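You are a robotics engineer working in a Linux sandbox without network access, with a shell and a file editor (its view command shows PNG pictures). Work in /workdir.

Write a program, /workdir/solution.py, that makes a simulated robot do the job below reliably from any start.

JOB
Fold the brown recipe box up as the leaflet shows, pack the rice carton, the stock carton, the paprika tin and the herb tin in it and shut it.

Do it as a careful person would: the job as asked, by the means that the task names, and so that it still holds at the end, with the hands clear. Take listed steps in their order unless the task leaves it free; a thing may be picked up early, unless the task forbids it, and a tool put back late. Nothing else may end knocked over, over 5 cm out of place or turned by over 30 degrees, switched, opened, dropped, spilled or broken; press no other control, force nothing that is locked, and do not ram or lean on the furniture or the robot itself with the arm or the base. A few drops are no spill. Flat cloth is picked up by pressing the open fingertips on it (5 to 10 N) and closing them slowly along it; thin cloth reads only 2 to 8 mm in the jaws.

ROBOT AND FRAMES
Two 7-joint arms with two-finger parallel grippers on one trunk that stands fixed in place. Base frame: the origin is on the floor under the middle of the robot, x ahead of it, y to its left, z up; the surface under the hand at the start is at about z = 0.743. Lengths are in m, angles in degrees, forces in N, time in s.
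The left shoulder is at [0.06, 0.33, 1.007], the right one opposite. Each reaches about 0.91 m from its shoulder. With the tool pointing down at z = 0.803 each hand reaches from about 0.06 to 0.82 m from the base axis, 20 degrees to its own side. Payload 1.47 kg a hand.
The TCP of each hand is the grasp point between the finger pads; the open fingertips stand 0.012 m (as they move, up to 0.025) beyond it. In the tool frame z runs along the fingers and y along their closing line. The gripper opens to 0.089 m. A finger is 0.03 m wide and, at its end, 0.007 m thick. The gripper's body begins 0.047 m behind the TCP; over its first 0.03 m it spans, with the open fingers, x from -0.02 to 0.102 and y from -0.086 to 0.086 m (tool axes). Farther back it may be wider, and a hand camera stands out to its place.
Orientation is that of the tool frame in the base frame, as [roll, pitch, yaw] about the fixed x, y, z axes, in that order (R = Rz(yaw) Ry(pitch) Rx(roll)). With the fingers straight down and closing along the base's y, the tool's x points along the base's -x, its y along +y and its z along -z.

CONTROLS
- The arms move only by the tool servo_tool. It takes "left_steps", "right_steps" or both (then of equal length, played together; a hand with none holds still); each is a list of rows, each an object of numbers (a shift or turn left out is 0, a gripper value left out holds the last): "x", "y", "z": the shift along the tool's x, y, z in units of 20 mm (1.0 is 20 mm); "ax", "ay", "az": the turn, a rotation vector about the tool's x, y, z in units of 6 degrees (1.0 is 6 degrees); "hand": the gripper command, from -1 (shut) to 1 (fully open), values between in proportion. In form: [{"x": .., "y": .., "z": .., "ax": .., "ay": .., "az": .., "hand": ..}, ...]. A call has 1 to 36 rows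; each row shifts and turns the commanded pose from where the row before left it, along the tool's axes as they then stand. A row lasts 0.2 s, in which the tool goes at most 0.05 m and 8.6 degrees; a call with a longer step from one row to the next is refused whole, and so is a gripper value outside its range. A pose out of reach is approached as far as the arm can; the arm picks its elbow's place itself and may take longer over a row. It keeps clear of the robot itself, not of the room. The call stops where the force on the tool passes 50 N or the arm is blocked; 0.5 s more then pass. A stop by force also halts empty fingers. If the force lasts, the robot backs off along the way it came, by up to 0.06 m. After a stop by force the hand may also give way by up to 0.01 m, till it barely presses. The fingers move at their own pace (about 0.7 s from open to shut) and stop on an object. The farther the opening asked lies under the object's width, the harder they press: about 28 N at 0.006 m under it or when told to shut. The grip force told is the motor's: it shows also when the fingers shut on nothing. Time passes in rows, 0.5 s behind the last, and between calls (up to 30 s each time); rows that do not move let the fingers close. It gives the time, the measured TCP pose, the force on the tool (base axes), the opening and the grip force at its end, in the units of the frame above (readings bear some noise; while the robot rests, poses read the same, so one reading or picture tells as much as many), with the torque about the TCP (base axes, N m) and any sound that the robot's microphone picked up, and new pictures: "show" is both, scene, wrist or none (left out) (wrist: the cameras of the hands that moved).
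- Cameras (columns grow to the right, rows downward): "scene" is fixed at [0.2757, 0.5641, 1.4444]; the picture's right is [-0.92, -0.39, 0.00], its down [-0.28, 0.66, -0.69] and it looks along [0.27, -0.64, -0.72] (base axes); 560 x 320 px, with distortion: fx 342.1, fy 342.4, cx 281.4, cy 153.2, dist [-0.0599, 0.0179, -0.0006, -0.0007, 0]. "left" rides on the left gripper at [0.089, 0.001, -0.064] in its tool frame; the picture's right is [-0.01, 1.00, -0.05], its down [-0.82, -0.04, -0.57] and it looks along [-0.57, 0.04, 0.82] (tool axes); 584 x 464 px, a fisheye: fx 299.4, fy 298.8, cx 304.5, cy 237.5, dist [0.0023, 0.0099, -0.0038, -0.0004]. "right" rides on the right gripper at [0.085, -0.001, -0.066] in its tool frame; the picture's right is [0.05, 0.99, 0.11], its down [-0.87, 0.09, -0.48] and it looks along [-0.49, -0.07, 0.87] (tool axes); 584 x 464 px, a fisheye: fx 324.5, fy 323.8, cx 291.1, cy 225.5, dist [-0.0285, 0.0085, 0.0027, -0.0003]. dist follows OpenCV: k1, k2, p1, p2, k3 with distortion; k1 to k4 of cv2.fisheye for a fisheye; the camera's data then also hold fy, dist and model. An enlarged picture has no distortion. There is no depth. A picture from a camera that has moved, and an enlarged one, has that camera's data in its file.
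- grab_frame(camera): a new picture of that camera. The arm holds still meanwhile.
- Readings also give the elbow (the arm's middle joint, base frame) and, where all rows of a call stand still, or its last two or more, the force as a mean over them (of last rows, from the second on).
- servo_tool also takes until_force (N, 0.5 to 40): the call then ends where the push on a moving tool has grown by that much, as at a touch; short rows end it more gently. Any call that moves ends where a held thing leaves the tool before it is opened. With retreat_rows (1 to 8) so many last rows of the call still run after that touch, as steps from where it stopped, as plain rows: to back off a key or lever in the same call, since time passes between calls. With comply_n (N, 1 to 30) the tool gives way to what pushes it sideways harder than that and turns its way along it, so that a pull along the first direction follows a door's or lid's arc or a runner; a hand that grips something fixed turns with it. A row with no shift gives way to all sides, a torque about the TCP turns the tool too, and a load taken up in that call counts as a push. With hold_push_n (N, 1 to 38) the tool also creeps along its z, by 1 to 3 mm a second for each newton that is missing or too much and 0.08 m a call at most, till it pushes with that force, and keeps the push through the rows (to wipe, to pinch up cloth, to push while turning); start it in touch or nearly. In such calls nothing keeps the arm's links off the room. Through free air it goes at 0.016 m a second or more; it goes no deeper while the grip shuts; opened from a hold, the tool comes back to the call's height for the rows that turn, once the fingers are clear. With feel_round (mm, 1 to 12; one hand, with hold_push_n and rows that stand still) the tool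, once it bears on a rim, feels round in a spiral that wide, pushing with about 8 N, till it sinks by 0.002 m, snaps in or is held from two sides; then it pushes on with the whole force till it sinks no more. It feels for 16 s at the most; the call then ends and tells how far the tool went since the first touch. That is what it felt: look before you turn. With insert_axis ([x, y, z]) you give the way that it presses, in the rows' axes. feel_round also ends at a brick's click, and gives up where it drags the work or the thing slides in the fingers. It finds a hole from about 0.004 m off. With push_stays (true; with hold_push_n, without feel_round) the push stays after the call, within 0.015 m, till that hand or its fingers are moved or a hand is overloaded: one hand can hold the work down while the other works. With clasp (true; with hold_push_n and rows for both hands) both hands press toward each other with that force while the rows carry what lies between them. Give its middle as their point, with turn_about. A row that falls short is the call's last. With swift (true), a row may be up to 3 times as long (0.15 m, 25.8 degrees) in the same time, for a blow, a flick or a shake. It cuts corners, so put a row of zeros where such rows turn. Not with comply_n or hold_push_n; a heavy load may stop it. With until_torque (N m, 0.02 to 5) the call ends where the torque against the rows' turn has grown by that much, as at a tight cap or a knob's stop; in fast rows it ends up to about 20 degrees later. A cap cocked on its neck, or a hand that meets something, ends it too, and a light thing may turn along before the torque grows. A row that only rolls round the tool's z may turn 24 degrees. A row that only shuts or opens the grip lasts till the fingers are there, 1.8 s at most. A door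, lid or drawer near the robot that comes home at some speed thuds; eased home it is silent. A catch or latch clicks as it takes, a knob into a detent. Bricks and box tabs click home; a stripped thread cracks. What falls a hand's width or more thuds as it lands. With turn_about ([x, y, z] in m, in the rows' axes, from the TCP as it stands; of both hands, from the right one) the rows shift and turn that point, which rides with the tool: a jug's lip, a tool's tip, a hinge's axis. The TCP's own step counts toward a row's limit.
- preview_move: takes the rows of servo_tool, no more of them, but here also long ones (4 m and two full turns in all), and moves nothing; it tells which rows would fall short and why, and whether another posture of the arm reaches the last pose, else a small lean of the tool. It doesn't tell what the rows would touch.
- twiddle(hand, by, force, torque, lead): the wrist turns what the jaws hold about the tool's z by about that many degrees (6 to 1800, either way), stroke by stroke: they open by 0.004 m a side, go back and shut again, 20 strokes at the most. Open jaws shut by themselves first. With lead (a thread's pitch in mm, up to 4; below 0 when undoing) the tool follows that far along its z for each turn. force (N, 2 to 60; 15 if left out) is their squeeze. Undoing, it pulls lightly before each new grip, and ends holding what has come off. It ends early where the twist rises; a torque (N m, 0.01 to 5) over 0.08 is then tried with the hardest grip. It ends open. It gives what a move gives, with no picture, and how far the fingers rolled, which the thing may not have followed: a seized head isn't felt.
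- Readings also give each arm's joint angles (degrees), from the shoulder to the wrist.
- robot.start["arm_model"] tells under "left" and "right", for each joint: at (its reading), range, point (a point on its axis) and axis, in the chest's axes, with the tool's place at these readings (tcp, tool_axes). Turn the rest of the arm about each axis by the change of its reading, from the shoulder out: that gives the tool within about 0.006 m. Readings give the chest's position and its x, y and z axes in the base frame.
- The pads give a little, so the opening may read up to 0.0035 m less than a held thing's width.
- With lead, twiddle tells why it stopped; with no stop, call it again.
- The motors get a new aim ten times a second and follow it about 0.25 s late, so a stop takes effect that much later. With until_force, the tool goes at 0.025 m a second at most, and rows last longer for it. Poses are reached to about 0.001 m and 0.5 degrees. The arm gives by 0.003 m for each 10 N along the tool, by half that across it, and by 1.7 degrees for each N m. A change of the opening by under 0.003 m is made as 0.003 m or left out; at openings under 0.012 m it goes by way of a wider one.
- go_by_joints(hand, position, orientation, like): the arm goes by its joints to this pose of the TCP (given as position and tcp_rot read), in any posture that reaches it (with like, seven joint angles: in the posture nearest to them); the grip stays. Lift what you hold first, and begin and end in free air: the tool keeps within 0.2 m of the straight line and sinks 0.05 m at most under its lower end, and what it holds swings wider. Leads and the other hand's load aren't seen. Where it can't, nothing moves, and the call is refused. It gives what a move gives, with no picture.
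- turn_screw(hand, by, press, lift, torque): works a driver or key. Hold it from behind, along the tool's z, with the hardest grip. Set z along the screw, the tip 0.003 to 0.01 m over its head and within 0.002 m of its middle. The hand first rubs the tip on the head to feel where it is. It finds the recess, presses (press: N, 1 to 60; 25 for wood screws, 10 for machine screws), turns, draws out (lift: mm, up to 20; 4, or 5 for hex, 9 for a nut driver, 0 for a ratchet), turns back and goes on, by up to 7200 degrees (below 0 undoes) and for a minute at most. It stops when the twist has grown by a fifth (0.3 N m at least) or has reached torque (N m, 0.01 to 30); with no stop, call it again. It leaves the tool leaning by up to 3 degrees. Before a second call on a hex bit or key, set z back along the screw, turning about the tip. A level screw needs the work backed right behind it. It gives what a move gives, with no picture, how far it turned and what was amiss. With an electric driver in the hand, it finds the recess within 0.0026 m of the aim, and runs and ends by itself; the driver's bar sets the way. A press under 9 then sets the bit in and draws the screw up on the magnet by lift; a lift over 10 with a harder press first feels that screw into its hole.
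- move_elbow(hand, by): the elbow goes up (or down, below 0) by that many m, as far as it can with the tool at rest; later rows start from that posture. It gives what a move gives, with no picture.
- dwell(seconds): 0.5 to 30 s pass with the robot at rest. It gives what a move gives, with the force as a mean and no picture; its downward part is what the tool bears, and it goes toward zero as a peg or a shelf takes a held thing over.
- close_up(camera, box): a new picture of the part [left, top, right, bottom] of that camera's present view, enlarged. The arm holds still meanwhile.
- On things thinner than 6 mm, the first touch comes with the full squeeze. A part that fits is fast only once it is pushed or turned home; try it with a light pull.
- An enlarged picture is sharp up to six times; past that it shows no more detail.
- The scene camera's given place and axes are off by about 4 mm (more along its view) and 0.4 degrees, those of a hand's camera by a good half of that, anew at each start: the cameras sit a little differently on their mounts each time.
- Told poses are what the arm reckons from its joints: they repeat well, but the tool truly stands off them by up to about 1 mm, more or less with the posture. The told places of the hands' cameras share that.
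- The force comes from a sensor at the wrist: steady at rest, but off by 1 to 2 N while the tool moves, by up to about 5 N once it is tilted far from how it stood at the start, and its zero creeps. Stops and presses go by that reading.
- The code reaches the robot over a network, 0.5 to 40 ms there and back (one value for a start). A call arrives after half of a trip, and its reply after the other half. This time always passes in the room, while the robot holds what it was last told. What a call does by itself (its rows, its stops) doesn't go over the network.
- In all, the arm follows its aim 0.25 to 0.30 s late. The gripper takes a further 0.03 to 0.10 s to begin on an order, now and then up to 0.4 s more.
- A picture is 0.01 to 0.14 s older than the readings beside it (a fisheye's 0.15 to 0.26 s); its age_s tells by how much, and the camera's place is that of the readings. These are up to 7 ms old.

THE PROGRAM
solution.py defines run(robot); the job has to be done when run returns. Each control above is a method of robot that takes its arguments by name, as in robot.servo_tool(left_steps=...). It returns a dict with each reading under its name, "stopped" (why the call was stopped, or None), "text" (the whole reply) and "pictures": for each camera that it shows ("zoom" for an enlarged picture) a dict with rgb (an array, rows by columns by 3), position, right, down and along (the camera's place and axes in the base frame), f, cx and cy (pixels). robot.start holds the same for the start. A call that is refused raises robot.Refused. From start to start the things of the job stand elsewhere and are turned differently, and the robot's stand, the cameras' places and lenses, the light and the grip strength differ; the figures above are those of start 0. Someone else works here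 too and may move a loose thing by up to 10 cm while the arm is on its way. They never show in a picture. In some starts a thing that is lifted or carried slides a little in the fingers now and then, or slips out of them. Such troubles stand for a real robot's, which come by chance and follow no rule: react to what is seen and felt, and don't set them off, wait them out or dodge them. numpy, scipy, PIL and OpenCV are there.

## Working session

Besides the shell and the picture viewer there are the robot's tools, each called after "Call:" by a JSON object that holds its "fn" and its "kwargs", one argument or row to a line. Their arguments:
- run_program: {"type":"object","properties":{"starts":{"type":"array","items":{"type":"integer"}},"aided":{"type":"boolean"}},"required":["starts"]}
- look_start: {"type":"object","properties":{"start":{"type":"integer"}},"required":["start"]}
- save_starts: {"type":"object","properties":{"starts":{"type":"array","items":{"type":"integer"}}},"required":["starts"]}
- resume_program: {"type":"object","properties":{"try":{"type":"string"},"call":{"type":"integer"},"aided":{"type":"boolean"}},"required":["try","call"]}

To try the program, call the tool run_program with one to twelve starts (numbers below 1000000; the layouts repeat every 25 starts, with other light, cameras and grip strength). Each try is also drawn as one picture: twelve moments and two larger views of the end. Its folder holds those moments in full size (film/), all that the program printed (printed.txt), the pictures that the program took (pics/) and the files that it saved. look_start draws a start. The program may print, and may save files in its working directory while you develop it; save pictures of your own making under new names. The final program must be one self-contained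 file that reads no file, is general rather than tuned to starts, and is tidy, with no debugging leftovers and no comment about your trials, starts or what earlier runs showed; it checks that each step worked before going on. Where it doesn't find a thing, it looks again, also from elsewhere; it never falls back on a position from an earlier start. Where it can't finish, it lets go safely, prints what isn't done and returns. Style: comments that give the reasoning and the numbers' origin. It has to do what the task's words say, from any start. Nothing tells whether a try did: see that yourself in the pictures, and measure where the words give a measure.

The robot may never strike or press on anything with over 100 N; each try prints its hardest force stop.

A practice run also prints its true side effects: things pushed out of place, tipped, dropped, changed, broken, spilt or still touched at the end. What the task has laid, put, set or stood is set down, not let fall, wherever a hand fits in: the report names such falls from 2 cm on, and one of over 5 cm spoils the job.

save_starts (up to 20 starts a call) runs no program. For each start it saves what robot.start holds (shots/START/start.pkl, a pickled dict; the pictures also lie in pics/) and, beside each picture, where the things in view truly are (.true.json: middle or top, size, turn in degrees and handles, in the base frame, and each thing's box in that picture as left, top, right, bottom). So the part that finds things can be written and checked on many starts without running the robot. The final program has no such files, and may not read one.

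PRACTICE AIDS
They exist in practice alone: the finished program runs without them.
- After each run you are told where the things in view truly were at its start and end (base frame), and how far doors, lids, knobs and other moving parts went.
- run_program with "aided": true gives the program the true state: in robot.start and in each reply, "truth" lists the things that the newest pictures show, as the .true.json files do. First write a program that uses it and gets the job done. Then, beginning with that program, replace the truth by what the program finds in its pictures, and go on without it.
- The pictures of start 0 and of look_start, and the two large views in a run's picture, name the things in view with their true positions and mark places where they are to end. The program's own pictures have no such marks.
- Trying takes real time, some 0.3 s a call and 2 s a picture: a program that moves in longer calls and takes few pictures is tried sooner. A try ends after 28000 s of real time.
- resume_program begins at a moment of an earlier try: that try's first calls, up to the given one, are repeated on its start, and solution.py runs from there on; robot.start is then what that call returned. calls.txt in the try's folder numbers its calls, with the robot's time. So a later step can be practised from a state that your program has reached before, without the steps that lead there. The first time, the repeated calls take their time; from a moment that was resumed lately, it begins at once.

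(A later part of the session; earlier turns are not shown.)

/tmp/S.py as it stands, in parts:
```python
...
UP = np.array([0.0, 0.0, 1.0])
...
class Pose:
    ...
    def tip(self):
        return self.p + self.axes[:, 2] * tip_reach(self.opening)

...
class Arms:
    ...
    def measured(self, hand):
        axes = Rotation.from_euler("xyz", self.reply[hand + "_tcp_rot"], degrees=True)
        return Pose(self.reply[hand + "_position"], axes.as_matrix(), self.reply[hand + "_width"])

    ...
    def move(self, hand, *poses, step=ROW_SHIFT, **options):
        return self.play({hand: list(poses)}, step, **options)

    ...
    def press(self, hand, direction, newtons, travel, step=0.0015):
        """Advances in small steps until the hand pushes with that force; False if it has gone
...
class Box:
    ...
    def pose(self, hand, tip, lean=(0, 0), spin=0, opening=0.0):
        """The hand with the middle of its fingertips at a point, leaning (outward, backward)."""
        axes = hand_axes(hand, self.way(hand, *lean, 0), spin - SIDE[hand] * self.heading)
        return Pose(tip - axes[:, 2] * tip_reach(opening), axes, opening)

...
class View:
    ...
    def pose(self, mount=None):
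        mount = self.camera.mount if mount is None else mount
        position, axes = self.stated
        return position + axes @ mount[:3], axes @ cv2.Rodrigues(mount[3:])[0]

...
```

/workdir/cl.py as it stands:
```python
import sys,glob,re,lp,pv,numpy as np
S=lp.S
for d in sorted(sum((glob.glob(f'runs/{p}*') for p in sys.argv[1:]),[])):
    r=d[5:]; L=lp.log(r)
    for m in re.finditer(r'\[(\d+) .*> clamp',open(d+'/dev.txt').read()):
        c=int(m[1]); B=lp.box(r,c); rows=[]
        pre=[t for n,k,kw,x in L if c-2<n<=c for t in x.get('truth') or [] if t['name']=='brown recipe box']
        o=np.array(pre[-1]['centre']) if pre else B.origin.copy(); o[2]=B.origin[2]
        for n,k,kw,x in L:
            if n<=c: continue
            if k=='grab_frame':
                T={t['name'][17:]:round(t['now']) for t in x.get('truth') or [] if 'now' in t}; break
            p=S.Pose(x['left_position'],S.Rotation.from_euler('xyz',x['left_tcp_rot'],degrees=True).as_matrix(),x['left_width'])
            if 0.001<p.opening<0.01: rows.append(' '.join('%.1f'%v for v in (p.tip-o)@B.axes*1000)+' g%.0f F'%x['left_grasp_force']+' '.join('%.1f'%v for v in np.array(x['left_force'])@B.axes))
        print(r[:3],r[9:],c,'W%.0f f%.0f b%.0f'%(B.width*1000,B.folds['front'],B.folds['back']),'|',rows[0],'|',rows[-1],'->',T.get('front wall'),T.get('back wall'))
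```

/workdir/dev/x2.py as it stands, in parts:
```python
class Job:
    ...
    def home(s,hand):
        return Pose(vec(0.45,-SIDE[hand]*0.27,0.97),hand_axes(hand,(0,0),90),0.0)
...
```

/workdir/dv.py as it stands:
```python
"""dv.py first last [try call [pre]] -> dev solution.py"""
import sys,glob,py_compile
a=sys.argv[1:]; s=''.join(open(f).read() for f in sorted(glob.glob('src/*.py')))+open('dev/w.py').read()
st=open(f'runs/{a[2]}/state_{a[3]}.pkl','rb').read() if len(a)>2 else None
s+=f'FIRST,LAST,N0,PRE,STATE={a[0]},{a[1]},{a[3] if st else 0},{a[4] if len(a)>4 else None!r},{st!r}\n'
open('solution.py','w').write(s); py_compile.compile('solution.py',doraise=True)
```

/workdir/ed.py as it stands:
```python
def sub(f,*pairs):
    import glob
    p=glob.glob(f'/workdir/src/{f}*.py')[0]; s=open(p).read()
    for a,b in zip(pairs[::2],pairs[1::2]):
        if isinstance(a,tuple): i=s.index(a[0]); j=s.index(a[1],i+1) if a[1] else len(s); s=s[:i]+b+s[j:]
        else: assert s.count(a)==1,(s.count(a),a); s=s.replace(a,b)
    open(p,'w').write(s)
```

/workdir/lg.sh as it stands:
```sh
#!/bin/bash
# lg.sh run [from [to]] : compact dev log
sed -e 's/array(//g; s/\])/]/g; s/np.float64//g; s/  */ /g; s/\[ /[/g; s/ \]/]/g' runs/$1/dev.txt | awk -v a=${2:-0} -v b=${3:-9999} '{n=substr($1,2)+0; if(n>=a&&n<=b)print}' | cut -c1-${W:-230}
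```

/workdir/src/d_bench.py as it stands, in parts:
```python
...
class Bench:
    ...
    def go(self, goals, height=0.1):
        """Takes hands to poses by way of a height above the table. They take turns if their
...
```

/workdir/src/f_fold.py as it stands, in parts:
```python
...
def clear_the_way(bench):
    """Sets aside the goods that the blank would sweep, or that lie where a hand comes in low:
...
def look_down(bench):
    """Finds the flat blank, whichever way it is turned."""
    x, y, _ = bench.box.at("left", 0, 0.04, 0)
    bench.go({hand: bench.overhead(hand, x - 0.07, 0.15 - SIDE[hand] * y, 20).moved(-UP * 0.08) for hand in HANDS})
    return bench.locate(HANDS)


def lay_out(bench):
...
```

```bash
cd /workdir && W=190 ./lg.sh 075_start233 | uniq -w 16; python cl.py 075
```

```text
[181 0s] > fold_sides
[181 0s] > clamp_ears left
[187 385s] fit 1 0.77 at [507.6 22.6] -2.2 err ([0.6, 0.6], -0.2, 0) back=91(-2) front=84(+0) lbe=90(-3) lfe=90(-3) rlw=-2
[187 385s] > stand_side_up right
[195 405s] > roll_side_in right
[209 436s] fit 2 0.88 at [507.7 21.9] -2.5 err ([0.7, -0.1], -0.5, 0) front=73(+1) lbe=86(+1) lfe=88(-1) rbe=85(+2) rfe=89(-2) ri=20(+74) rlw=-2 ro=50(-0) rt=46(-9)
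[209 436s] > clamp_ears left
[216 452s] fit 1 0.78 at [508.1 21.2] -3.3 err ([-1.9, -0.8], -0.3, 0) back=90(-2) front=82(+3) lbe=90(-3) lfe=90(-3) ri=20(+74) rlw=-2
[216 452s] > take_side_up right
[219 468s] > roll_side_in right
[221 471s] # ['stopped in row 2 (right hand): the held thing left the tool; the commanded pose is now the measured one']
[224 475s] # ['stopped in row 2 (right hand): the held thing left the tool; the commanded pose is now the measured one']
[227 478s] > seat_tabs right
[245 493s] # ['heard: click, click']
[254 514s] fit 2 0.96 at [509.2 23.2] -2.9 err ([1.2, 0.2], 0.1, 0) front=87(-0) lbe=86(+1) lfe=88(-1) rfe=90(+0) ri=99(-9) rlw=-2 ro=90(+0) rt=80(+10)
[254 514s] > fold_side left
[254 514s] > hold_side_wall right
[263 531s] fit 1 0.95 at [510.6 24.] -2.7 err ([1.6, -0.], 0.3, 0) back=90(+0) front=87(+0) lfe=88(-1) ri=100(-10) rlw=-2 ro=90(+0) rt=80(+10)
[263 531s] > stand_side_up left
[269 550s] > roll_side_in left
[272 556s] # ['stopped in row 5 (left hand): the held thing left the tool; the commanded pose is now the measured one']
[283 582s] fit 2 0.95 at [510.4 23.8] -3.0 err ([1.4, 0.8], -0.0, 0) lfe=88(-1) li=26(+21) lo=50(-1) lt=56(-19) ri=100(-10) rlw=-2 ro=90(+0) rt=79(+11)
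[283 582s] > hold_side_wall right
[294 600s] fit 1 0.96 at [512.1 24.] -2.6 err ([2.1, -1.], 0.4, 0) back=90(+0) front=88(-0) li=26(+16) lt=56(-19) ri=101(-11) rlw=-2 ro=90(+0) rt=80(+10)
[294 600s] > take_side_up left
[297 617s] > roll_side_in left
[301 622s] # ['stopped in row 2 (left hand): the held thing left the tool; the commanded pose is now the measured one']
[312 634s] > seat_tabs left
[318 639s] # ['heard: click, click']
[336 668s] fit 2 0.97 at [510.7 24.2] -3.0 err ([0.7, 0.2], -0.0, 0) lfe=90(+0) li=86(+4) lo=90(+0) lt=94(-4) ri=100(-10) rlw=-2 ro=90(+0) rt=79(+11)
[337 668s] end {'right top': 79, 'left top': 94, 'right lid wing': -2, 'left lid wing': 0, 'left front ear': 90, 'right inner': 100, 'right outer': 90, 'left outer': 90, 'left inner': 86, 't
075 233 181 W134 f74 b75 | -104.5 -1.0 19.8 g21 F0.6 0.0 0.3 | -103.0 1.0 3.8 g21 F-0.1 -2.9 12.1 -> 84 91
075 233 209 W134 f74 b76 | -105.3 -0.2 19.3 g21 F0.6 -0.2 0.2 | -103.1 1.0 3.9 g21 F-0.3 -4.8 14.2 -> 82 90
```

```bash
cd /workdir && python lp.py 075_start233 244 251 r | cut -c1-80; python lp.py 075_start233 318 328 l | cut -c1-80; python dv.py 7 6 075_start233 254 "
WATCH=('front','back','right top','right inner','right outer')
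split(bench,99,0); box=bench.box; arms=bench.arms
for u in (0.006,0.009):
    bench.go({'right':box.pose('right',box.at('right',box.length/2-u,box.width/2-0.08,box.height+0.012))},0.09)
    for n in (20,28,36,0):
        arms.press('right',-UP,n,0.024,0.006) if n else arms.shift('right',UP*0.025,step=0.006)
        snap(bench)
"
```

```text
[216.1 133.7  57.5] [508.1  21.2 744.5] -3.3
244 492s 1r |R 100.3 -13.7 60.2 w0.0 g18 F 0.4 -1.8 7.2  
245 493s 1r |R 99.4 -13.4 59.7 w0.0 g18 F 3.5 -6.0 19.6 click, click 
246 494s 4r |R 100.9 -13.9 69.5 w0.0 g18 F -0.1 0.7 0.7  
247 495s 1r |R 100.8 -13.5 69.2 w0.0 g18 F -0.2 0.8 0.6  
248 496s 1r |R 100.9 -13.6 69.2 w0.0 g18 F -0.2 0.7 0.6  
249 504s 36r |R 100.9 -13.6 69.2 w0.0 g18 F -0.2 0.6 0.6  
250 506s 4r |R 100.8 -13.6 69.2 w0.0 g18 F -0.3 0.6 0.6  
251 513s 36r |R 122.3 -87.8 169.3 w0.0 g18 F -0.0 0.8 0.6  
[216.1 133.7  57.5] [512.1  24.  744.5] -2.6
318 639s 1r |L -104.5 -20.0 14.5 w9.7 g20 F -7.9 -9.5 27.7 click, click 
319 640s 1r |L -104.6 -20.8 14.4 w9.7 g20 F -2.6 0.1 0.4  
320 641s 1r |L -104.5 -21.0 16.0 w44.4 g0 F 0.1 0.1 0.4  
321 642s 5r |L -101.2 -13.0 69.8 w0.0 g12 F 0.4 -0.1 0.6  
322 643s 0r |L -101.6 -13.0 69.7 w0.0 g12 F 0.3 0.1 0.4  
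323 644s 1r |L -101.5 -12.7 63.6 w0.0 g13 F 0.3 0.1 0.6  
324 645s 1r |L -101.2 -12.5 60.3 w0.0 g12 F -0.3 -1.6 6.1  
325 646s 1r |L -100.1 -12.6 59.0 w0.0 g13 F -1.0 -5.2 16.4  
326 646s 1r |L -100.0 -12.4 58.5 w0.0 g12 F -1.9 -7.8 18.9  
327 648s 4r |L -101.7 -12.7 69.8 w0.0 g12 F -0.0 0.3 0.0  
328 648s 1r |L -101.6 -12.4 69.7 w0.0 g12 F 0.2 0.3 0.0  
```

Call:
{"fn": "resume_program", "kwargs": {
  "try": "075_start233",
  "call": 254,
  "aided": true
}}

```text
start 233: the program ran to its end; ended at 540 s after 30 calls; force stops 0; side effects: none; picture: runs/076_start233/film.png
truly, at the start (base frame, m): brown recipe box middle [0.587, -0.031, 0.745], turned -58.0 degrees; rice carton middle [0.538, -0.268, 0.757], turned 98.0 degrees; brown recipe box inside top [0.591, -0.029, 0.746], turned -58.0 degrees; stock carton middle [0.568, 0.329, 0.756], turned 96.0 degrees; paprika tin middle [0.77, -0.277, 0.759], turned -96.0 degrees; herb tin middle [0.721, 0.26, 0.759], turned -110.0 degrees; brown recipe box left inner wall middle [0.481, 0.138, 0.745], turned to 0.0 degrees (shut 90.0, open 0.0); brown recipe box left wall top middle [0.498, 0.111, 0.745], turned to 0.0 degrees (shut 90.0, open 0.0); brown recipe box left outer wall middle [0.515, 0.084, 0.745], turned to 0.0 degrees (shut 90.0, open 0.0); brown recipe box left front ear middle [0.436, 0.032, 0.745], turned to -0.0 degrees (shut 90.0, open 0.0); brown recipe box left back ear middle [0.596, 0.132, 0.745], turned to 0.0 degrees (shut 90.0, open 0.0); brown recipe box front wall middle [0.507, -0.082, 0.745], turned to 0.0 degrees (shut 90.0, open 0.0); brown recipe box right front ear middle [0.579, -0.195, 0.745], turned to -0.0 degrees (shut 90.0, open 0.0); brown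 recipe box left lid wing middle [0.686, 0.169, 0.745], turned to 0.0 degrees (shut 90.0, open 0.0); brown recipe box back wall middle [0.668, 0.02, 0.745], turned to -0.0 degrees (shut 90.0, open 0.0); brown recipe box right outer wall middle [0.66, -0.147, 0.745], turned to 0.0 degrees (shut 90.0, open 0.0)
truly, at the end (base frame, m): brown recipe box middle [0.509, 0.023, 0.745], turned -93.0 degrees; rice carton middle [0.568, -0.312, 0.757], turned 87.0 degrees; brown recipe box inside top [0.513, 0.023, 0.746], turned -93.0 degrees; stock carton middle [0.636, 0.301, 0.756], turned 42.0 degrees; paprika tin middle [0.77, -0.277, 0.759], turned -96.0 degrees; herb tin middle [0.721, 0.26, 0.759], turned -110.0 degrees; brown recipe box right wall top middle [0.504, -0.081, 0.802], turned to 92.7 degrees (shut 90.0, open 0.0); brown recipe box right inner wall middle [0.504, -0.078, 0.774], turned to 86.5 degrees (shut 90.0, open 0.0); brown recipe box right outer wall middle [0.503, -0.085, 0.774], turned to 89.5 degrees (shut 90.0, open 0.0); brown recipe box right front ear middle [0.466, -0.079, 0.774], turned to 89.6 degrees (shut 90.0, open 0.0); brown recipe box right back ear middle [0.54, -0.083, 0.772], turned to 89.6 degrees (shut 90.0, open 0.0); brown recipe box right lid wing middle [0.569, -0.098, 0.869], turned to -1.7 degrees (shut 90.0, open 0.0); brown recipe box front wall middle [0.441, 0.026, 0.773], turned to 87.5 degrees (shut 90.0, open 0.0); brown recipe box lid middle [0.575, 0.02, 0.867], turned to -0.1 degrees (shut 90.0, open 0.0); brown recipe box back wall middle [0.575, 0.019, 0.774], turned to 90.5 degrees (shut 90.0, open 0.0); brown recipe box left lid wing middle [0.581, 0.137, 0.869], turned to 0.0 degrees (shut 90.0, open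 0.0)
truly, parts that move: brown recipe box left inner wall turns from 90 (shut) to 0 (open) degrees: 0 at the start, 0 to 0 on the way, -0 at the end; brown recipe box left wall top turns from 90 (shut) to 0 (open) degrees: 0 at the start, 0 to 0 on the way, 0 at the end; brown recipe box left outer wall turns from 90 (shut) to 0 (open) degrees: 0 at the start, 0 to 0.5 on the way, -0 at the end; brown recipe box left front ear turns from 90 (shut) to 0 (open) degrees: -0 at the start, -0 to 90.4 on the way, 88.2 at the end; brown recipe box left back ear turns from 90 (shut) to 0 (open) degrees: 0 at the start, 0 to 90.4 on the way, 86.4 at the end; brown recipe box front wall turns from 90 (shut) to 0 (open) degrees: 0 at the start, 0 to 87.5 on the way, 87.5 at the end; brown recipe box right front ear turns from 90 (shut) to 0 (open) degrees: -0 at the start, -0 to 91.7 on the way, 89.6 at the end; brown recipe box left lid wing turns from 90 (shut) to 0 (open) degrees: 0 at the start, 0 to 0 on the way, 0 at the end
The box is folded, packed and shut.
```

```bash
cd /workdir && W=190 ./lg.sh 076_start233 | cut -c1-12,45-
```

```text
[264 528s] L 100 -13 59 F [4.1 -5.5 20.1] ([0.3, -1.2, 0.5], 0, 0) back=90 fron=87 ri=92 ro=90 rt=87 
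[266 529s] L 99 -12 58 F [5.3 -6.4 26.5] ([-0.7, -0.2, 0.5], 0, 0) back=90 fron=87 ri=86 ro=90 rt=94 
[268 530s] L 99 -12 58 F [7.8 -10. 36.7] ([-0.7, -0.2, 0.5], 0, 0) back=90 fron=87 ri=86 ro=90 rt=94 
[270 531s] L102 -13 66 F [-0.3 0.4 0.7] ([0.3, -1.2, 0.5], 0, 0) back=90 fron=87 ri=86 ro=90 rt=93 
[277 537s] L 98 -13 57 F [3.1 -4.5 19.2] ([0.3, -0.2, 0.5], 0, 0) back=90 fron=88 ri=86 ro=90 rt=94 
[279 537s] L 98 -13 56 F [5.7 -7.3 28.1] ([0.3, -0.2, 0.5], 0, 0) back=90 fron=88 ri=86 ro=90 rt=94 
[281 538s] L7 -12 56 F [7.3 -8.5 34.8] ([-0.8, 0.8, 0.5], 0, 0) back=90 fron=88 ri=86 ro=90 rt=94 
[283 540s] L99 -13 64 F [-0.3 0.9 0.9] ([0.3, -0.2, 0.5], 0, 0) back=90 fron=88 ri=86 ro=90 rt=93 
[284 540s] er': 86, 'right outer': 90, 'right front ear': 90, 'right back ear': 90, 'right lid wing': -2, 'front': 88, 'lid': 0, 'back': 90, 'left lid wing': 
```

```bash
cd /workdir && python - <<'E'
from ed import sub
sub('f_',('''    bench.go({hand: box.pose(hand, top + UP * 0.009)}, 0.09)''','def hold_side_wall'),'''    above = box.pose(hand, top + UP * 0.009)
    bench.go({hand: above}, 0.09)
    arms.press(hand, -UP, 30, 0.03, 0.006)
    # Two clicks may sound as one; a wall that still stands on a tab is 3 mm too high.
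    low = arms.measured(hand).tip[2] < top[2] + 0.001
    arms.move(hand, above, step=0.006)
    return arms.heard.count("click") + low >= 2


''','''which drags them in. Then the hand presses on the wall's top, harder and harder. True if they
    have clicked home."""''','''which drags them in, and a press on the wall's top sets them home. True if they have clicked."""')
E
python - <<'E'
import glob,re,numpy as np
for d in sorted(glob.glob('/workdir/runs/0[4-6]*')):
    try: t=open(d+'/dev.txt').read()
    except: continue
    f=re.findall(r'\[(\d+) \d+s\] +fit (\d) [\d.]+ at \[ *([-\d.]+) +([-\d.]+) *\] ([-\d.]+)',t)
    if len(f)>2 and f[0][1]=='8':
        a=np.array(f[1][2:],float); b=np.array(f[2][2:],float)
        msg=[]
        if np.abs(a-b).max()>3: msg.append(('box',b-a))
        seen={}
        for n,name,x,y in re.findall(r'\[(\d+) \d+s\] +item (\w+) \w+ \(array\(\[ *([-\d.]+) *, *([-\d.]+)',t)+[(n,m,'nan','nan') for n,m in re.findall(r'\[(\d+) \d+s\] +item (\w+) \w+ None',t)]:
            seen.setdefault(name,[]).append((int(n),float(x),float(y)))
        for name,v in seen.items():
            v=sorted(v); w=[q for q in v[1:] if q[1]==q[1]]
            if w and np.hypot(w[0][1]-v[0][1],w[0][2]-v[0][2])>8: msg.append((name,w[0][0],round(np.hypot(w[0][1]-v[0][1],w[0][2]-v[0][2]))))
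        if msg: print(d[14:],msg)
E
```

```text
  File "<stdin>", line 12
    have clicked home."""''','''which drags them in, and a press on the wall's top sets them home. True if they have clicked."""')
                             ^
SyntaxError: unterminated triple-quoted string literal (detected at line 12)
```

```bash
cd /workdir && python - <<'E'
from ed import sub
sub('f_',('''    bench.go({hand: box.pose(hand, top + UP * 0.009)}, 0.09)''','def hold_side_wall'),'''    above = box.pose(hand, top + UP * 0.009)
    bench.go({hand: above}, 0.09)
    arms.press(hand, -UP, 30, 0.03, 0.006)
    # Two clicks may sound as one; a wall that still stands on a tab is 3 mm too high.
    low = arms.measured(hand).tip[2] < top[2] + 0.001
    arms.move(hand, above, step=0.006)
    return arms.heard.count("click") + low >= 2


''','''which drags them in. Then the hand presses on the wall's top, harder and harder. True if they
    have clicked home.''','''which drags them in, and a press on the wall's top sets them home. True if they have clicked.''')
E
head -5 runs/067_start240/dev.txt | cut -c1-150
cat > mv.py <<'E'
import glob,re,sys,numpy as np
cnt=0
for d in sorted(sum((glob.glob(f'/workdir/runs/{p}*') for p in sys.argv[1:]),[])):
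    try: t=open(d+'/dev.txt').read()
    except: continue
    f=re.findall(r'\[(\d+) \d+s\] +fit (\d) [\d.]+ at \[ *([-\d.]+) +([-\d.]+) *\] ([-\d.]+)',t)
    if len(f)>2 and f[0][1]=='8':
        cnt+=1
        a=np.array(f[1][2:],float); b=np.array(f[2][2:],float)
        msg=[]
        if np.abs(a-b).max()>3: msg.append(('box',b-a))
        seen={}
        for n,name,x,y in re.findall(r'\[(\d+) \d+s\] +item (\w+) \w+ \(array\(\[ *([-\d.]+) *, *([-\d.]+)',t):
            seen.setdefault(name,[]).append((int(n),float(x),float(y)))
        for name,v in seen.items():
            if len(v)>1 and (e:=np.hypot(v[1][1]-v[0][1],v[1][2]-v[0][2]))>5: msg.append((name,v[1][0],round(e)))
        if msg: print(d[14:],msg)
print(cnt,'runs')
E
python mv.py 04 05 06; grep -l "thud" runs/0[4-6]*/dev.txt
```

```text
[14 21s]   fit 8 0.91 at [522.9 -68.9] -22.9 err (array([-0.1,  0.1]), 0.1, 0) 
[17 30s]   fit 8 0.91 at [522.9 -68.9] -22.9 err None 
[17 30s]   item rice carton (array([440.8, 247.5]), array([98.1, 49.8, 34.5])) err (array([-0.2,  1.5]), 0, array([1.1, 0.8, 2.5]))
[17 30s]   item stock carton (array([ 509.2, -349. ]), array([75.7, 42.2, 27.3])) err (array([ 0.2, -1. ]), 0, array([ 0.7, -0.8,  1.3]))
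[17 30s]   item paprika tin (array([645.2, 244.7]), array([46.4, 46.4, 31.1])) err (array([0.2, 0.7]), 0, array([1.4, 1.4, 1.1]))
65 runs
runs/056_start219/dev.txt
```

```bash
cd /workdir && python - <<'E'
from ed import sub
sub('f_','''def lay_out(bench):
    clear_the_way(bench)
''','''def lay_out(bench):
    look_down(bench)
    clear_the_way(bench)
''')
E
n=$(grep "> pack_item paprika" runs/067_start240/dev.txt | head -1 | sed 's/^\[\([0-9]*\).*/\1/'); echo $n; python dv.py 7 6 067_start240 $n "pack_item(bench,'paprika tin')"
```

```text
264
```

Call:
{"fn": "resume_program", "kwargs": {
  "try": "067_start240",
  "call": 264,
  "aided": true
}}

```text
start 240: the program ran to its end; ended at 612 s after 40 calls; force stops 1, the hardest at 50 N; side effects: none; picture: runs/077_start240/film.png
truly, at the start (base frame, m): brown recipe box middle [0.523, -0.069, 0.736], turned -113.0 degrees; rice carton middle [0.441, 0.246, 0.751], turned -85.0 degrees; brown recipe box inside top [0.527, -0.07, 0.738], turned -113.0 degrees; stock carton middle [0.509, -0.348, 0.748], turned -84.0 degrees; paprika tin middle [0.645, 0.244, 0.75], turned -62.0 degrees; herb tin middle [0.721, -0.285, 0.75], turned -75.0 degrees; brown recipe box right inner wall middle [0.439, -0.267, 0.736], turned to 0.0 degrees (shut 90.0, open 0.0); brown recipe box right wall top middle [0.453, -0.235, 0.736], turned to 0.0 degrees (shut 90.0, open 0.0); brown recipe box right outer wall middle [0.467, -0.203, 0.736], turned to 0.0 degrees (shut 90.0, open 0.0); brown recipe box right back ear middle [0.556, -0.233, 0.736], turned to 0.0 degrees (shut 90.0, open 0.0); brown recipe box right front ear middle [0.383, -0.16, 0.736], turned to -0.0 degrees (shut 90.0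, open 0.0); brown recipe box right lid wing middle [0.649, -0.258, 0.736], turned to 0.0 degrees (shut 90.0, open 0.0); brown recipe box back wall middle [0.611, -0.106, 0.736], turned to -0.0 degrees (shut 90.0, open 0.0); brown recipe box left front ear middle [0.49, 0.095, 0.736], turned to -0.0 degrees (shut 90.0, open 0.0); brown recipe box front wall middle [0.436, -0.032, 0.736], turned to 0.0 degrees (shut 90.0, open 0.0); brown recipe box left wall top middle [0.593, 0.097, 0.736], turned to 0.0 degrees (shut 90.0, open 0.0)
truly, at the end (base frame, m): brown recipe box middle [0.484, -0.029, 0.736], turned -85.0 degrees; rice carton middle [0.57, 0.26, 0.751], turned -134.0 degrees; brown recipe box inside top [0.487, -0.029, 0.738], turned -85.0 degrees; stock carton middle [0.493, -0.093, 0.751], turned 95.0 degrees; paprika tin middle [0.519, -0.034, 0.753], turned 155.0 degrees; herb tin middle [0.719, -0.301, 0.75], turned -115.0 degrees; brown recipe box back wall middle [0.547, -0.023, 0.768], turned to 89.4 degrees (shut 90.0, open 0.0); brown recipe box lid middle [0.549, -0.023, 0.861], turned to -1.4 degrees (shut 90.0, open 0.0); brown recipe box left wall top middle [0.473, 0.08, 0.8], turned to 90.1 degrees (shut 90.0, open 0.0); brown recipe box left inner wall middle [0.474, 0.076, 0.769], turned to 89.3 degrees (shut 90.0, open 0.0); brown recipe box left outer wall middle [0.473, 0.084, 0.768], turned to 89.6 degrees (shut 90.0, open 0.0); brown recipe box front wall middle [0.421, -0.035, 0.768], turned to 89.4 degrees (shut 90.0, open 0.0); brown recipe box left lid wing middle [0.538, 0.102, 0.863], turned to -1.4 degrees (shut 90.0, open 0.0); brown recipe box right wall top middle [0.494, -0.139, 0.8], turned to 92.4 degrees (shut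 90.0, open 0.0); brown recipe box right inner wall middle [0.493, -0.135, 0.768], turned to 87.0 degrees (shut 90.0, open 0.0); brown recipe box tuck flap middle [0.552, -0.023, 0.951], turned to -0.2 degrees (shut 90.0, open 0.0)
truly, parts that move: brown recipe box right inner wall turns from 90 (shut) to 0 (open) degrees: 0 at the start, 0 to 108.6 on the way, 87 at the end; brown recipe box right wall top turns from 90 (shut) to 0 (open) degrees: 0 at the start, 0 to 99.3 on the way, 92.4 at the end; brown recipe box right outer wall turns from 90 (shut) to 0 (open) degrees: 0 at the start, 0 to 90.4 on the way, 89.6 at the end; brown recipe box right back ear turns from 90 (shut) to 0 (open) degrees: 0 at the start, 0 to 147.4 on the way, 89.6 at the end; brown recipe box right front ear turns from 90 (shut) to 0 (open) degrees: -0 at the start, -0 to 164.5 on the way, 89.6 at the end; brown recipe box right lid wing turns from 90 (shut) to 0 (open) degrees: 0 at the start, 0 to 0 on the way, 0 at the end; brown recipe box back wall turns from 90 (shut) to 0 (open) degrees: -0 at the start, -0.6 to 132.9 on the way, 89.4 at the end; brown recipe box left front ear turns from 90 (shut) to 0 (open) degrees: -0 at the start, -0 to 164.6 on the way, 89.6 at the end
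The box is folded, packed and shut.
```

```bash
cd /workdir && W=150 ./lg.sh 077_start240 | uniq -w 22
```

```text
[264 0s] > pack_item paprika tin
[264 0s] > pick paprika tin
[267 546s] item paprika tin ([643.9, 244.6], [46.4, 46.4, 31.1]) err ([-1.1, 0.6], 0, [1.4, 1.4, 1.1])
[284 573s] item rice carton ([570.1, 261.1], [98.1, 49.8, 34.5]) err ([0.1, 1.1], 0, [1.1, 0.8, 2.5])
[284 573s] item herb tin ([720. , -301.2], [45. , 45. , 30.7]) err ([1. , -0.2], 0, [0. , 0. , 0.7])
[284 573s] item paprika tin ([645. , 244.4], [46.4, 46.4, 31.4]) err ([0. , 0.4], 0, [1.4, 1.4, 1.4])
[284 573s] > pick paprika tin
[287 583s] item paprika tin ([644. , 243.8], [46.4, 46.4, 31.3]) err ([-1. , -0.2], 0, [1.4, 1.4, 1.3])
[290 587s] > carry left
[292 594s] fit 1 1.00 at [482. -28.9] 5.6 err ([-1. , 0.1], 0.6, 0) back=89(-1) front=89(-3) lbe=90(+0) lfe=90(+0) li=89(+1) lo=90(+0) lt=90(-0)
[292 594s] > carry left
[294 598s] > set_down
[297 604s] > look_inside left
[299 606s] item paprika tin ([517.8, -23.8], [46.4, 46.4, 31.3]) err ([0.8, 1.2], 0, [1.4, 1.4, 1.3])
[299 606s] > shove left
[304 612s] end {'back': 89, 'lid': -1, 'left top': 90, 'left inner': 89, 'left outer': 90, 'front': 89, 'left lid wing': -1, 'right top': 92, 'right i
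```

```bash
cd /workdir && python dv.py 0 7
```

```text
(no output)
```

Call:
{"fn": "run_program", "kwargs": {
  "starts": [300,301,302,303,304,305,306,307,308,309]
}}

```text
start 300: the program ran to its end; ended at 832 s after 420 calls; force stops 0; side effects: none; picture: runs/078_start300/film.png
truly, at the start (base frame, m): brown recipe box middle [0.5, -0.021, 0.745], turned -118.0 degrees; rice carton middle [0.494, 0.267, 0.759], turned -88.0 degrees; brown recipe box inside top [0.504, -0.023, 0.746], turned -118.0 degrees; stock carton middle [0.667, 0.204, 0.756], turned 137.0 degrees; paprika tin middle [0.413, -0.347, 0.759], turned -99.0 degrees; herb tin middle [0.656, -0.356, 0.759], turned -96.0 degrees; brown recipe box right back ear middle [0.524, -0.182, 0.745], turned to 0.0 degrees (shut 90.0, open 0.0); brown recipe box right wall top middle [0.421, -0.174, 0.745], turned to 0.0 degrees (shut 90.0, open 0.0); brown recipe box right inner wall middle [0.405, -0.204, 0.745], turned to 0.0 degrees (shut 90.0, open 0.0); brown recipe box right lid wing middle [0.618, -0.216, 0.745], turned to 0.0 degrees (shut 90.0, open 0.0); brown recipe box right outer wall middle [0.437, -0.143, 0.745], turned to 0.0 degrees (shut 90.0, open 0.0); brown recipe box left front ear middle [0.477, 0.14, 0.745], turned to -0.0 degrees (shut 90.0, open 0.0); brown recipe box back wall middle [0.587, -0.066, 0.745], turned to -0.0 degrees (shut 90.0, open 0.0); brown recipe box front wall middle [0.415, 0.024, 0.745], turned to 0.0 degrees (shut 90.0, open 0.0); brown recipe box left outer wall middle [0.564, 0.1, 0.745], turned to 0.0 degrees (shut 90.0, open 0.0); brown recipe box left wall top middle [0.58, 0.131, 0.745], turned to 0.0 degrees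 (shut 90.0, open 0.0)
truly, at the end (base frame, m): brown recipe box left wall top middle [0.498, 0.056, 0.807], turned to 93.2 degrees (shut 90.0, open 0.0); brown recipe box right wall top middle [0.477, -0.148, 0.808], turned to 92.0 degrees (shut 90.0, open 0.0); brown recipe box right lid wing middle [0.478, -0.138, 0.782], turned to 94.8 degrees (shut 90.0, open 0.0); brown recipe box left lid wing middle [0.497, 0.045, 0.782], turned to 94.9 degrees (shut 90.0, open 0.0); brown recipe box left outer wall middle [0.498, 0.059, 0.776], turned to 89.6 degrees (shut 90.0, open 0.0); brown recipe box right outer wall middle [0.477, -0.152, 0.776], turned to 89.6 degrees (shut 90.0, open 0.0); brown recipe box right inner wall middle [0.478, -0.145, 0.776], turned to 87.4 degrees (shut 90.0, open 0.0); brown recipe box left inner wall middle [0.498, 0.052, 0.776], turned to 86.1 degrees (shut 90.0, open 0.0); brown recipe box lid middle [0.489, -0.047, 0.805], turned to 91.5 degrees (shut 90.0, open 0.0); brown recipe box front wall middle [0.422, -0.04, 0.776], turned to 89.5 degrees (shut 90.0, open 0.0); brown recipe box tuck flap middle [0.425, -0.04, 0.775], turned to 88.1 degrees (shut 90.0, open 0.0); brown recipe box back wall middle [0.553, -0.053, 0.776], turned to 90.6 degrees (shut 90.0, open 0.0)
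truly, parts that move: brown recipe box right back ear turns from 90 (shut) to 0 (open) degrees: 0 at the start, -0.1 to 146.7 on the way, 89.6 at the end; brown recipe box right wall top turns from 90 (shut) to 0 (open) degrees: 0 at the start, 0 to 98.8 on the way, 92 at the end; brown recipe box right inner wall turns from 90 (shut) to 0 (open) degrees: 0 at the start, 0 to 107.2 on the way, 87.4 at the end; brown recipe box right lid wing turns from 90 (shut) to 0 (open) degrees: 0 at the start, -1.8 to 169.2 on the way, 94.8 at the end; brown recipe box right outer wall turns from 90 (shut) to 0 (open) degrees: 0 at the start, 0 to 90.4 on the way, 89.6 at the end; brown recipe box left front ear turns from 90 (shut) to 0 (open) degrees: -0 at the start, -0 to 164.5 on the way, 89.6 at the end; brown recipe box back wall turns from 90 (shut) to 0 (open) degrees: -0 at the start, -0.7 to 133.4 on the way, 90.6 at the end; brown recipe box front wall turns from 90 (shut) to 0 (open) degrees: 0 at the start, -4.2 to 127.4 on the way, 89.5 at the end
The box is folded, packed and shut.

start 301: the program ran to its end; ended at 833 s after 423 calls; force stops 0; side effects: none; picture: runs/078_start301/film.png
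truly, at the start (base frame, m): brown recipe box middle [0.49, 0.045, 0.736], turned -77.0 degrees; rice carton middle [0.471, -0.263, 0.751], turned -81.0 degrees; brown recipe box inside top [0.495, 0.046, 0.738], turned -77.0 degrees; stock carton middle [0.515, 0.347, 0.747], turned -89.0 degrees; paprika tin middle [0.616, -0.232, 0.749], turned -88.0 degrees; herb tin middle [0.69, 0.31, 0.749], turned -93.0 degrees; brown recipe box right front ear middle [0.42, -0.111, 0.736], turned to -0.0 degrees (shut 90.0, open 0.0); brown recipe box right outer wall middle [0.521, -0.092, 0.736], turned to 0.0 degrees (shut 90.0, open 0.0); brown recipe box right wall top middle [0.529, -0.126, 0.736], turned to 0.0 degrees (shut 90.0, open 0.0); brown recipe box right inner wall middle [0.537, -0.16, 0.736], turned to 0.0 degrees (shut 90.0, open 0.0); brown recipe box front wall middle [0.389, 0.023, 0.736], turned to 0.0 degrees (shut 90.0, open 0.0); brown recipe box right back ear middle [0.621, -0.066, 0.736], turned to 0.0 degrees (shut 90.0, open 0.0); brown recipe box left outer wall middle [0.46, 0.182, 0.736], turned to 0.0 degrees (shut 90.0, open 0.0); brown recipe box back wall middle [0.593, 0.068, 0.736], turned to -0.0 degrees (shut 90.0, open 0.0); brown recipe box left wall top middle [0.452, 0.217, 0.736], turned to 0.0 degrees (shut 90.0, open 0.0); brown recipe box left front ear middle [0.359, 0.157, 0.736], turned to -0.0 degrees (shut 90.0, open 0.0)
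truly, at the end (base frame, m): brown recipe box right wall top middle [0.485, -0.074, 0.8], turned to 91.8 degrees (shut 90.0, open 0.0); brown recipe box left wall top middle [0.497, 0.136, 0.8], turned to 93.6 degrees (shut 90.0, open 0.0); brown recipe box right lid wing middle [0.485, -0.065, 0.774], turned to 92.2 degrees (shut 90.0, open 0.0); brown recipe box left lid wing middle [0.496, 0.126, 0.774], turned to 94.3 degrees (shut 90.0, open 0.0); brown recipe box right outer wall middle [0.485, -0.077, 0.769], turned to 89.6 degrees (shut 90.0, open 0.0); brown recipe box left outer wall middle [0.497, 0.139, 0.769], turned to 89.6 degrees (shut 90.0, open 0.0); brown recipe box right inner wall middle [0.485, -0.07, 0.769], turned to 87.6 degrees (shut 90.0, open 0.0); brown recipe box left inner wall middle [0.497, 0.132, 0.768], turned to 85.8 degrees (shut 90.0, open 0.0); brown recipe box lid middle [0.492, 0.031, 0.798], turned to 91.5 degrees (shut 90.0, open 0.0); brown recipe box front wall middle [0.418, 0.035, 0.768], turned to 89.5 degrees (shut 90.0, open 0.0); brown recipe box tuck flap middle [0.421, 0.035, 0.767], turned to 88.1 degrees (shut 90.0, open 0.0); brown recipe box back wall middle [0.563, 0.027, 0.769], turned to 90.4 degrees (shut 90.0, open 0.0)
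truly, parts that move: brown recipe box right front ear turns from 90 (shut) to 0 (open) degrees: -0 at the start, -0 to 162.8 on the way, 89.6 at the end; brown recipe box right outer wall turns from 90 (shut) to 0 (open) degrees: 0 at the start, -0.2 to 90.4 on the way, 89.6 at the end; brown recipe box right wall top turns from 90 (shut) to 0 (open) degrees: 0 at the start, 0 to 98.1 on the way, 91.8 at the end; brown recipe box right inner wall turns from 90 (shut) to 0 (open) degrees: 0 at the start, 0 to 109.1 on the way, 87.6 at the end; brown recipe box front wall turns from 90 (shut) to 0 (open) degrees: 0 at the start, -5.3 to 126.6 on the way, 89.5 at the end; brown recipe box right back ear turns from 90 (shut) to 0 (open) degrees: 0 at the start, -0.1 to 144.9 on the way, 89.6 at the end; brown recipe box left outer wall turns from 90 (shut) to 0 (open) degrees: 0 at the start, 0 to 90.4 on the way, 89.6 at the end; brown recipe box back wall turns from 90 (shut) to 0 (open) degrees: -0 at the start, -1.2 to 132.7 on the way, 90.4 at the end
The box is folded, packed and shut.

start 302: the program ran to its end; ended at 845 s after 431 calls; force stops 0; side effects: none; picture: runs/078_start302/film.png
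truly, at the start (base frame, m): brown recipe box middle [0.507, -0.148, 0.742], turned -81.0 degrees; rice carton middle [0.513, 0.185, 0.756], turned -92.0 degrees; brown recipe box inside top [0.511, -0.147, 0.744], turned -81.0 degrees; stock carton middle [0.427, -0.437, 0.755], turned -93.0 degrees; paprika tin middle [0.669, 0.111, 0.755], turned -97.0 degrees; herb tin middle [0.639, -0.361, 0.755], turned -96.0 degrees; brown recipe box right front ear middle [0.432, -0.302, 0.742], turned to -0.0 degrees (shut 90.0, open 0.0); brown recipe box right outer wall middle [0.531, -0.291, 0.742], turned to 0.0 degrees (shut 90.0, open 0.0); brown recipe box right wall top middle [0.536, -0.326, 0.742], turned to 0.0 degrees (shut 90.0, open 0.0); brown recipe box right inner wall middle [0.542, -0.36, 0.742], turned to 0.0 degrees (shut 90.0, open 0.0); brown recipe box front wall middle [0.408, -0.164, 0.742], turned to 0.0 degrees (shut 90.0, open 0.0); brown recipe box left inner wall middle [0.472, 0.064, 0.742], turned to 0.0 degrees (shut 90.0, open 0.0); brown recipe box left wall top middle [0.478, 0.03, 0.742], turned to 0.0 degrees (shut 90.0, open 0.0); brown recipe box left front ear middle [0.387, -0.026, 0.742], turned to -0.0 degrees (shut 90.0, open 0.0); brown recipe box right back ear middle [0.627, -0.27, 0.742], turned to 0.0 degrees (shut 90.0, open 0.0); brown recipe box left outer wall middle [0.484, -0.005, 0.742], turned to 0.0 degrees (shut 90.0, open 0.0)
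truly, at the end (base frame, m): brown recipe box left wall top middle [0.494, 0.067, 0.806], turned to 93.3 degrees (shut 90.0, open 0.0); brown recipe box right wall top middle [0.471, -0.151, 0.806], turned to 92.6 degrees (shut 90.0, open 0.0); brown recipe box left lid wing middle [0.494, 0.057, 0.78], turned to 92.7 degrees (shut 90.0, open 0.0); brown recipe box right lid wing middle [0.472, -0.141, 0.78], turned to 94.7 degrees (shut 90.0, open 0.0); brown recipe box left outer wall middle [0.495, 0.07, 0.774], turned to 89.6 degrees (shut 90.0, open 0.0); brown recipe box right outer wall middle [0.471, -0.154, 0.774], turned to 89.6 degrees (shut 90.0, open 0.0); brown recipe box left inner wall middle [0.494, 0.063, 0.774], turned to 86.0 degrees (shut 90.0, open 0.0); brown recipe box right inner wall middle [0.472, -0.147, 0.774], turned to 86.7 degrees (shut 90.0, open 0.0); brown recipe box lid middle [0.484, -0.042, 0.804], turned to 91.5 degrees (shut 90.0, open 0.0); brown recipe box front wall middle [0.415, -0.035, 0.774], turned to 89.5 degrees (shut 90.0, open 0.0); brown recipe box tuck flap middle [0.418, -0.035, 0.773], turned to 88.1 degrees (shut 90.0, open 0.0); brown recipe box back wall middle [0.55, -0.049, 0.774], turned to 90.5 degrees (shut 90.0, open 0.0)
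truly, parts that move: brown recipe box right front ear turns from 90 (shut) to 0 (open) degrees: -0 at the start, -0 to 165 on the way, 89.6 at the end; brown recipe box right outer wall turns from 90 (shut) to 0 (open) degrees: 0 at the start, 0 to 90.4 on the way, 89.6 at the end; brown recipe box right wall top turns from 90 (shut) to 0 (open) degrees: 0 at the start, 0 to 98.1 on the way, 92.6 at the end; brown recipe box right inner wall turns from 90 (shut) to 0 (open) degrees: 0 at the start, 0 to 105.3 on the way, 86.7 at the end; brown recipe box front wall turns from 90 (shut) to 0 (open) degrees: 0 at the start, -4.4 to 126.5 on the way, 89.5 at the end; brown recipe box left inner wall turns from 90 (shut) to 0 (open) degrees: 0 at the start, 0 to 108.6 on the way, 86 at the end; brown recipe box left wall top turns from 90 (shut) to 0 (open) degrees: 0 at the start, 0 to 98.4 on the way, 93.3 at the end; brown recipe box left front ear turns from 90 (shut) to 0 (open) degrees: -0 at the start, -0 to 164.9 on the way, 89.6 at the end
The box is folded, packed and shut.

start 303: the program ran to its end; ended at 906 s after 453 calls; force stops 0; side effects: none; picture: runs/078_start303/film.png
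truly, at the start (base frame, m): brown recipe box middle [0.489, 0.027, 0.734], turned -54.0 degrees; rice carton middle [0.384, 0.301, 0.748], turned -91.0 degrees; brown recipe box inside top [0.492, 0.029, 0.735], turned -54.0 degrees; stock carton middle [0.653, -0.203, 0.746], turned 134.0 degrees; paprika tin middle [0.464, -0.292, 0.747], turned -69.0 degrees; herb tin middle [0.677, 0.32, 0.747], turned -85.0 degrees; brown recipe box left back ear middle [0.489, 0.193, 0.734], turned to 0.0 degrees (shut 90.0, open 0.0); brown recipe box left lid wing middle [0.578, 0.243, 0.734], turned to 0.0 degrees (shut 90.0, open 0.0); brown recipe box left inner wall middle [0.363, 0.2, 0.734], turned to 0.0 degrees (shut 90.0, open 0.0); brown recipe box left wall top middle [0.384, 0.171, 0.734], turned to 0.0 degrees (shut 90.0, open 0.0); brown recipe box left outer wall middle [0.406, 0.141, 0.734], turned to 0.0 degrees (shut 90.0, open 0.0); brown recipe box right front ear middle [0.488, -0.139, 0.734], turned to -0.0 degrees (shut 90.0, open 0.0); brown recipe box back wall middle [0.569, 0.086, 0.734], turned to -0.0 degrees (shut 90.0, open 0.0); brown recipe box lid middle [0.648, 0.144, 0.734], turned to 0.0 degrees (shut 90.0, open 0.0); brown recipe box left front ear middle [0.33, 0.078, 0.734], turned to -0.0 degrees (shut 90.0, open 0.0); brown recipe box front wall middle [0.408, -0.031, 0.734], turned to 0.0 degrees (shut 90.0, open 0.0)
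truly, at the end (base frame, m): brown recipe box right wall top middle [0.508, -0.087, 0.8], turned to 92.0 degrees (shut 90.0, open 0.0); brown recipe box left wall top middle [0.476, 0.119, 0.8], turned to 92.9 degrees (shut 90.0, open 0.0); brown recipe box right lid wing middle [0.507, -0.077, 0.773], turned to 94.5 degrees (shut 90.0, open 0.0); brown recipe box left lid wing middle [0.478, 0.111, 0.773], turned to 90.4 degrees (shut 90.0, open 0.0); brown recipe box right outer wall middle [0.509, -0.09, 0.767], turned to 89.6 degrees (shut 90.0, open 0.0); brown recipe box right inner wall middle [0.508, -0.083, 0.767], turned to 87.4 degrees (shut 90.0, open 0.0); brown recipe box left outer wall middle [0.476, 0.123, 0.767], turned to 89.6 degrees (shut 90.0, open 0.0); brown recipe box left inner wall middle [0.477, 0.116, 0.767], turned to 86.5 degrees (shut 90.0, open 0.0); brown recipe box lid middle [0.493, 0.016, 0.798], turned to 91.5 degrees (shut 90.0, open 0.0); brown recipe box front wall middle [0.426, 0.006, 0.767], turned to 89.4 degrees (shut 90.0, open 0.0); brown recipe box tuck flap middle [0.43, 0.006, 0.766], turned to 88.1 degrees (shut 90.0, open 0.0); brown recipe box back wall middle [0.557, 0.026, 0.767], turned to 90.6 degrees (shut 90.0, open 0.0)
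truly, parts that move: brown recipe box left back ear turns from 90 (shut) to 0 (open) degrees: 0 at the start, 0 to 146.5 on the way, 89.6 at the end; brown recipe box left lid wing turns from 90 (shut) to 0 (open) degrees: 0 at the start, -1.5 to 167.9 on the way, 90.4 at the end; brown recipe box left inner wall turns from 90 (shut) to 0 (open) degrees: 0 at the start, 0 to 109.2 on the way, 86.5 at the end; brown recipe box left wall top turns from 90 (shut) to 0 (open) degrees: 0 at the start, 0 to 98.4 on the way, 92.9 at the end; brown recipe box left outer wall turns from 90 (shut) to 0 (open) degrees: 0 at the start, 0 to 90.4 on the way, 89.6 at the end; brown recipe box right front ear turns from 90 (shut) to 0 (open) degrees: -0 at the start, -0 to 164.5 on the way, 89.6 at the end; brown recipe box back wall turns from 90 (shut) to 0 (open) degrees: -0 at the start, -1 to 132.2 on the way, 90.6 at the end; brown recipe box lid turns from 90 (shut) to 0 (open) degrees: 0 at the start, -2.3 to 91.5 on the way, 91.5 at the end
The box is folded, packed and shut.

start 304: the program ran to its end; ended at 725 s after 362 calls; force stops 0; side effects: none; picture: runs/078_start304/film.png
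truly, at the start (base frame, m): brown recipe box middle [0.508, 0.13, 0.746], turned -99.0 degrees; rice carton middle [0.444, 0.44, 0.761], turned -78.0 degrees; brown recipe box inside top [0.512, 0.129, 0.748], turned -99.0 degrees; stock carton middle [0.474, -0.183, 0.758], turned -54.0 degrees; paprika tin middle [0.63, 0.41, 0.759], turned -109.0 degrees; herb tin middle [0.706, -0.094, 0.759], turned -107.0 degrees; brown recipe box left inner wall middle [0.54, 0.332, 0.746], turned to 0.0 degrees (shut 90.0, open 0.0); brown recipe box left wall top middle [0.535, 0.301, 0.746], turned to 0.0 degrees (shut 90.0, open 0.0); brown recipe box left outer wall middle [0.53, 0.269, 0.746], turned to 0.0 degrees (shut 90.0, open 0.0); brown recipe box left front ear middle [0.435, 0.282, 0.746], turned to -0.0 degrees (shut 90.0, open 0.0); brown recipe box left back ear middle [0.625, 0.252, 0.746], turned to 0.0 degrees (shut 90.0, open 0.0); brown recipe box right front ear middle [0.391, 0.008, 0.746], turned to -0.0 degrees (shut 90.0, open 0.0); brown recipe box right inner wall middle [0.476, -0.072, 0.746], turned to 0.0 degrees (shut 90.0, open 0.0); brown recipe box right wall top middle [0.481, -0.041, 0.746], turned to 0.0 degrees (shut 90.0, open 0.0); brown recipe box right outer wall middle [0.486, -0.009, 0.746], turned to 0.0 degrees (shut 90.0, open 0.0); brown recipe box front wall middle [0.412, 0.145, 0.746], turned to 0.0 degrees (shut 90.0, open 0.0)
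truly, at the end (base frame, m): brown recipe box middle [0.482, 0.043, 0.746], turned -83.0 degrees; rice carton middle [0.444, 0.44, 0.761], turned -78.0 degrees; brown recipe box inside top [0.486, 0.044, 0.748], turned -83.0 degrees; stock carton middle [0.491, -0.019, 0.761], turned 96.0 degrees; paprika tin middle [0.523, 0.04, 0.762], turned -144.0 degrees; herb tin middle [0.467, -0.122, 0.759], turned 1.0 degrees; brown recipe box tuck flap middle [0.557, 0.053, 0.964], turned to -0.3 degrees (shut 90.0, open 0.0); brown recipe box left lid wing middle [0.539, 0.173, 0.873], turned to -0.8 degrees (shut 90.0, open 0.0); brown recipe box lid middle [0.553, 0.052, 0.871], turned to -1.5 degrees (shut 90.0, open 0.0); brown recipe box right lid wing middle [0.568, -0.068, 0.873], turned to 0.0 degrees (shut 90.0, open 0.0); brown recipe box left wall top middle [0.469, 0.151, 0.804], turned to 93.2 degrees (shut 90.0, open 0.0); brown recipe box right wall top middle [0.495, -0.064, 0.804], turned to 91.8 degrees (shut 90.0, open 0.0); brown recipe box left outer wall middle [0.468, 0.154, 0.776], turned to 89.5 degrees (shut 90.0, open 0.0); brown recipe box left inner wall middle [0.469, 0.147, 0.775], turned to 86.1 degrees (shut 90.0, open 0.0); brown recipe box front wall middle [0.413, 0.035, 0.775], turned to 89.3 degrees (shut 90.0, open 0.0); brown recipe box right outer wall middle [0.495, -0.067, 0.776], turned to 89.5 degrees (shut 90.0, open 0.0)
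truly, parts that move: brown recipe box left inner wall turns from 90 (shut) to 0 (open) degrees: 0 at the start, 0 to 108.6 on the way, 86.1 at the end; brown recipe box left wall top turns from 90 (shut) to 0 (open) degrees: 0 at the start, 0 to 98.5 on the way, 93.2 at the end; brown recipe box left outer wall turns from 90 (shut) to 0 (open) degrees: 0 at the start, 0 to 90.5 on the way, 89.5 at the end; brown recipe box left front ear turns from 90 (shut) to 0 (open) degrees: -0 at the start, -0 to 163.8 on the way, 89.6 at the end; brown recipe box left back ear turns from 90 (shut) to 0 (open) degrees: 0 at the start, -0.2 to 148.4 on the way, 89.6 at the end; brown recipe box right front ear turns from 90 (shut) to 0 (open) degrees: -0 at the start, -0 to 166 on the way, 89.6 at the end; brown recipe box right inner wall turns from 90 (shut) to 0 (open) degrees: 0 at the start, 0 to 108.1 on the way, 87.5 at the end; brown recipe box right wall top turns from 90 (shut) to 0 (open) degrees: 0 at the start, 0 to 98.5 on the way, 91.8 at the end
Stopped: the herb tin is not to be seen. Not done: packing the goods, folding the lid's wings, shutting the lid.

start 305: the program ran to its end; ended at 860 s after 429 calls; force stops 0; side effects: none; picture: runs/078_start305/film.png
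truly, at the start (base frame, m): brown recipe box middle [0.492, 0.041, 0.751], turned -71.0 degrees; rice carton middle [0.46, 0.352, 0.765], turned -86.0 degrees; brown recipe box inside top [0.496, 0.043, 0.752], turned -71.0 degrees; stock carton middle [0.439, -0.187, 0.763], turned -104.0 degrees; paprika tin middle [0.621, 0.356, 0.763], turned -42.0 degrees; herb tin middle [0.667, -0.185, 0.763], turned -99.0 degrees; brown recipe box right front ear middle [0.442, -0.115, 0.751], turned to -0.0 degrees (shut 90.0, open 0.0); brown recipe box left inner wall middle [0.422, 0.24, 0.751], turned to 0.0 degrees (shut 90.0, open 0.0); brown recipe box left wall top middle [0.434, 0.206, 0.751], turned to 0.0 degrees (shut 90.0, open 0.0); brown recipe box right outer wall middle [0.537, -0.089, 0.751], turned to 0.0 degrees (shut 90.0, open 0.0); brown recipe box left outer wall middle [0.446, 0.171, 0.751], turned to 0.0 degrees (shut 90.0, open 0.0); brown recipe box right wall top middle [0.549, -0.123, 0.751], turned to 0.0 degrees (shut 90.0, open 0.0); brown recipe box right inner wall middle [0.561, -0.158, 0.751], turned to 0.0 degrees (shut 90.0, open 0.0); brown recipe box left front ear middle [0.355, 0.132, 0.751], turned to -0.0 degrees (shut 90.0, open 0.0); brown recipe box front wall middle [0.398, 0.008, 0.751], turned to 0.0 degrees (shut 90.0, open 0.0); brown recipe box left back ear middle [0.542, 0.197, 0.751], turned to 0.0 degrees (shut 90.0, open 0.0)
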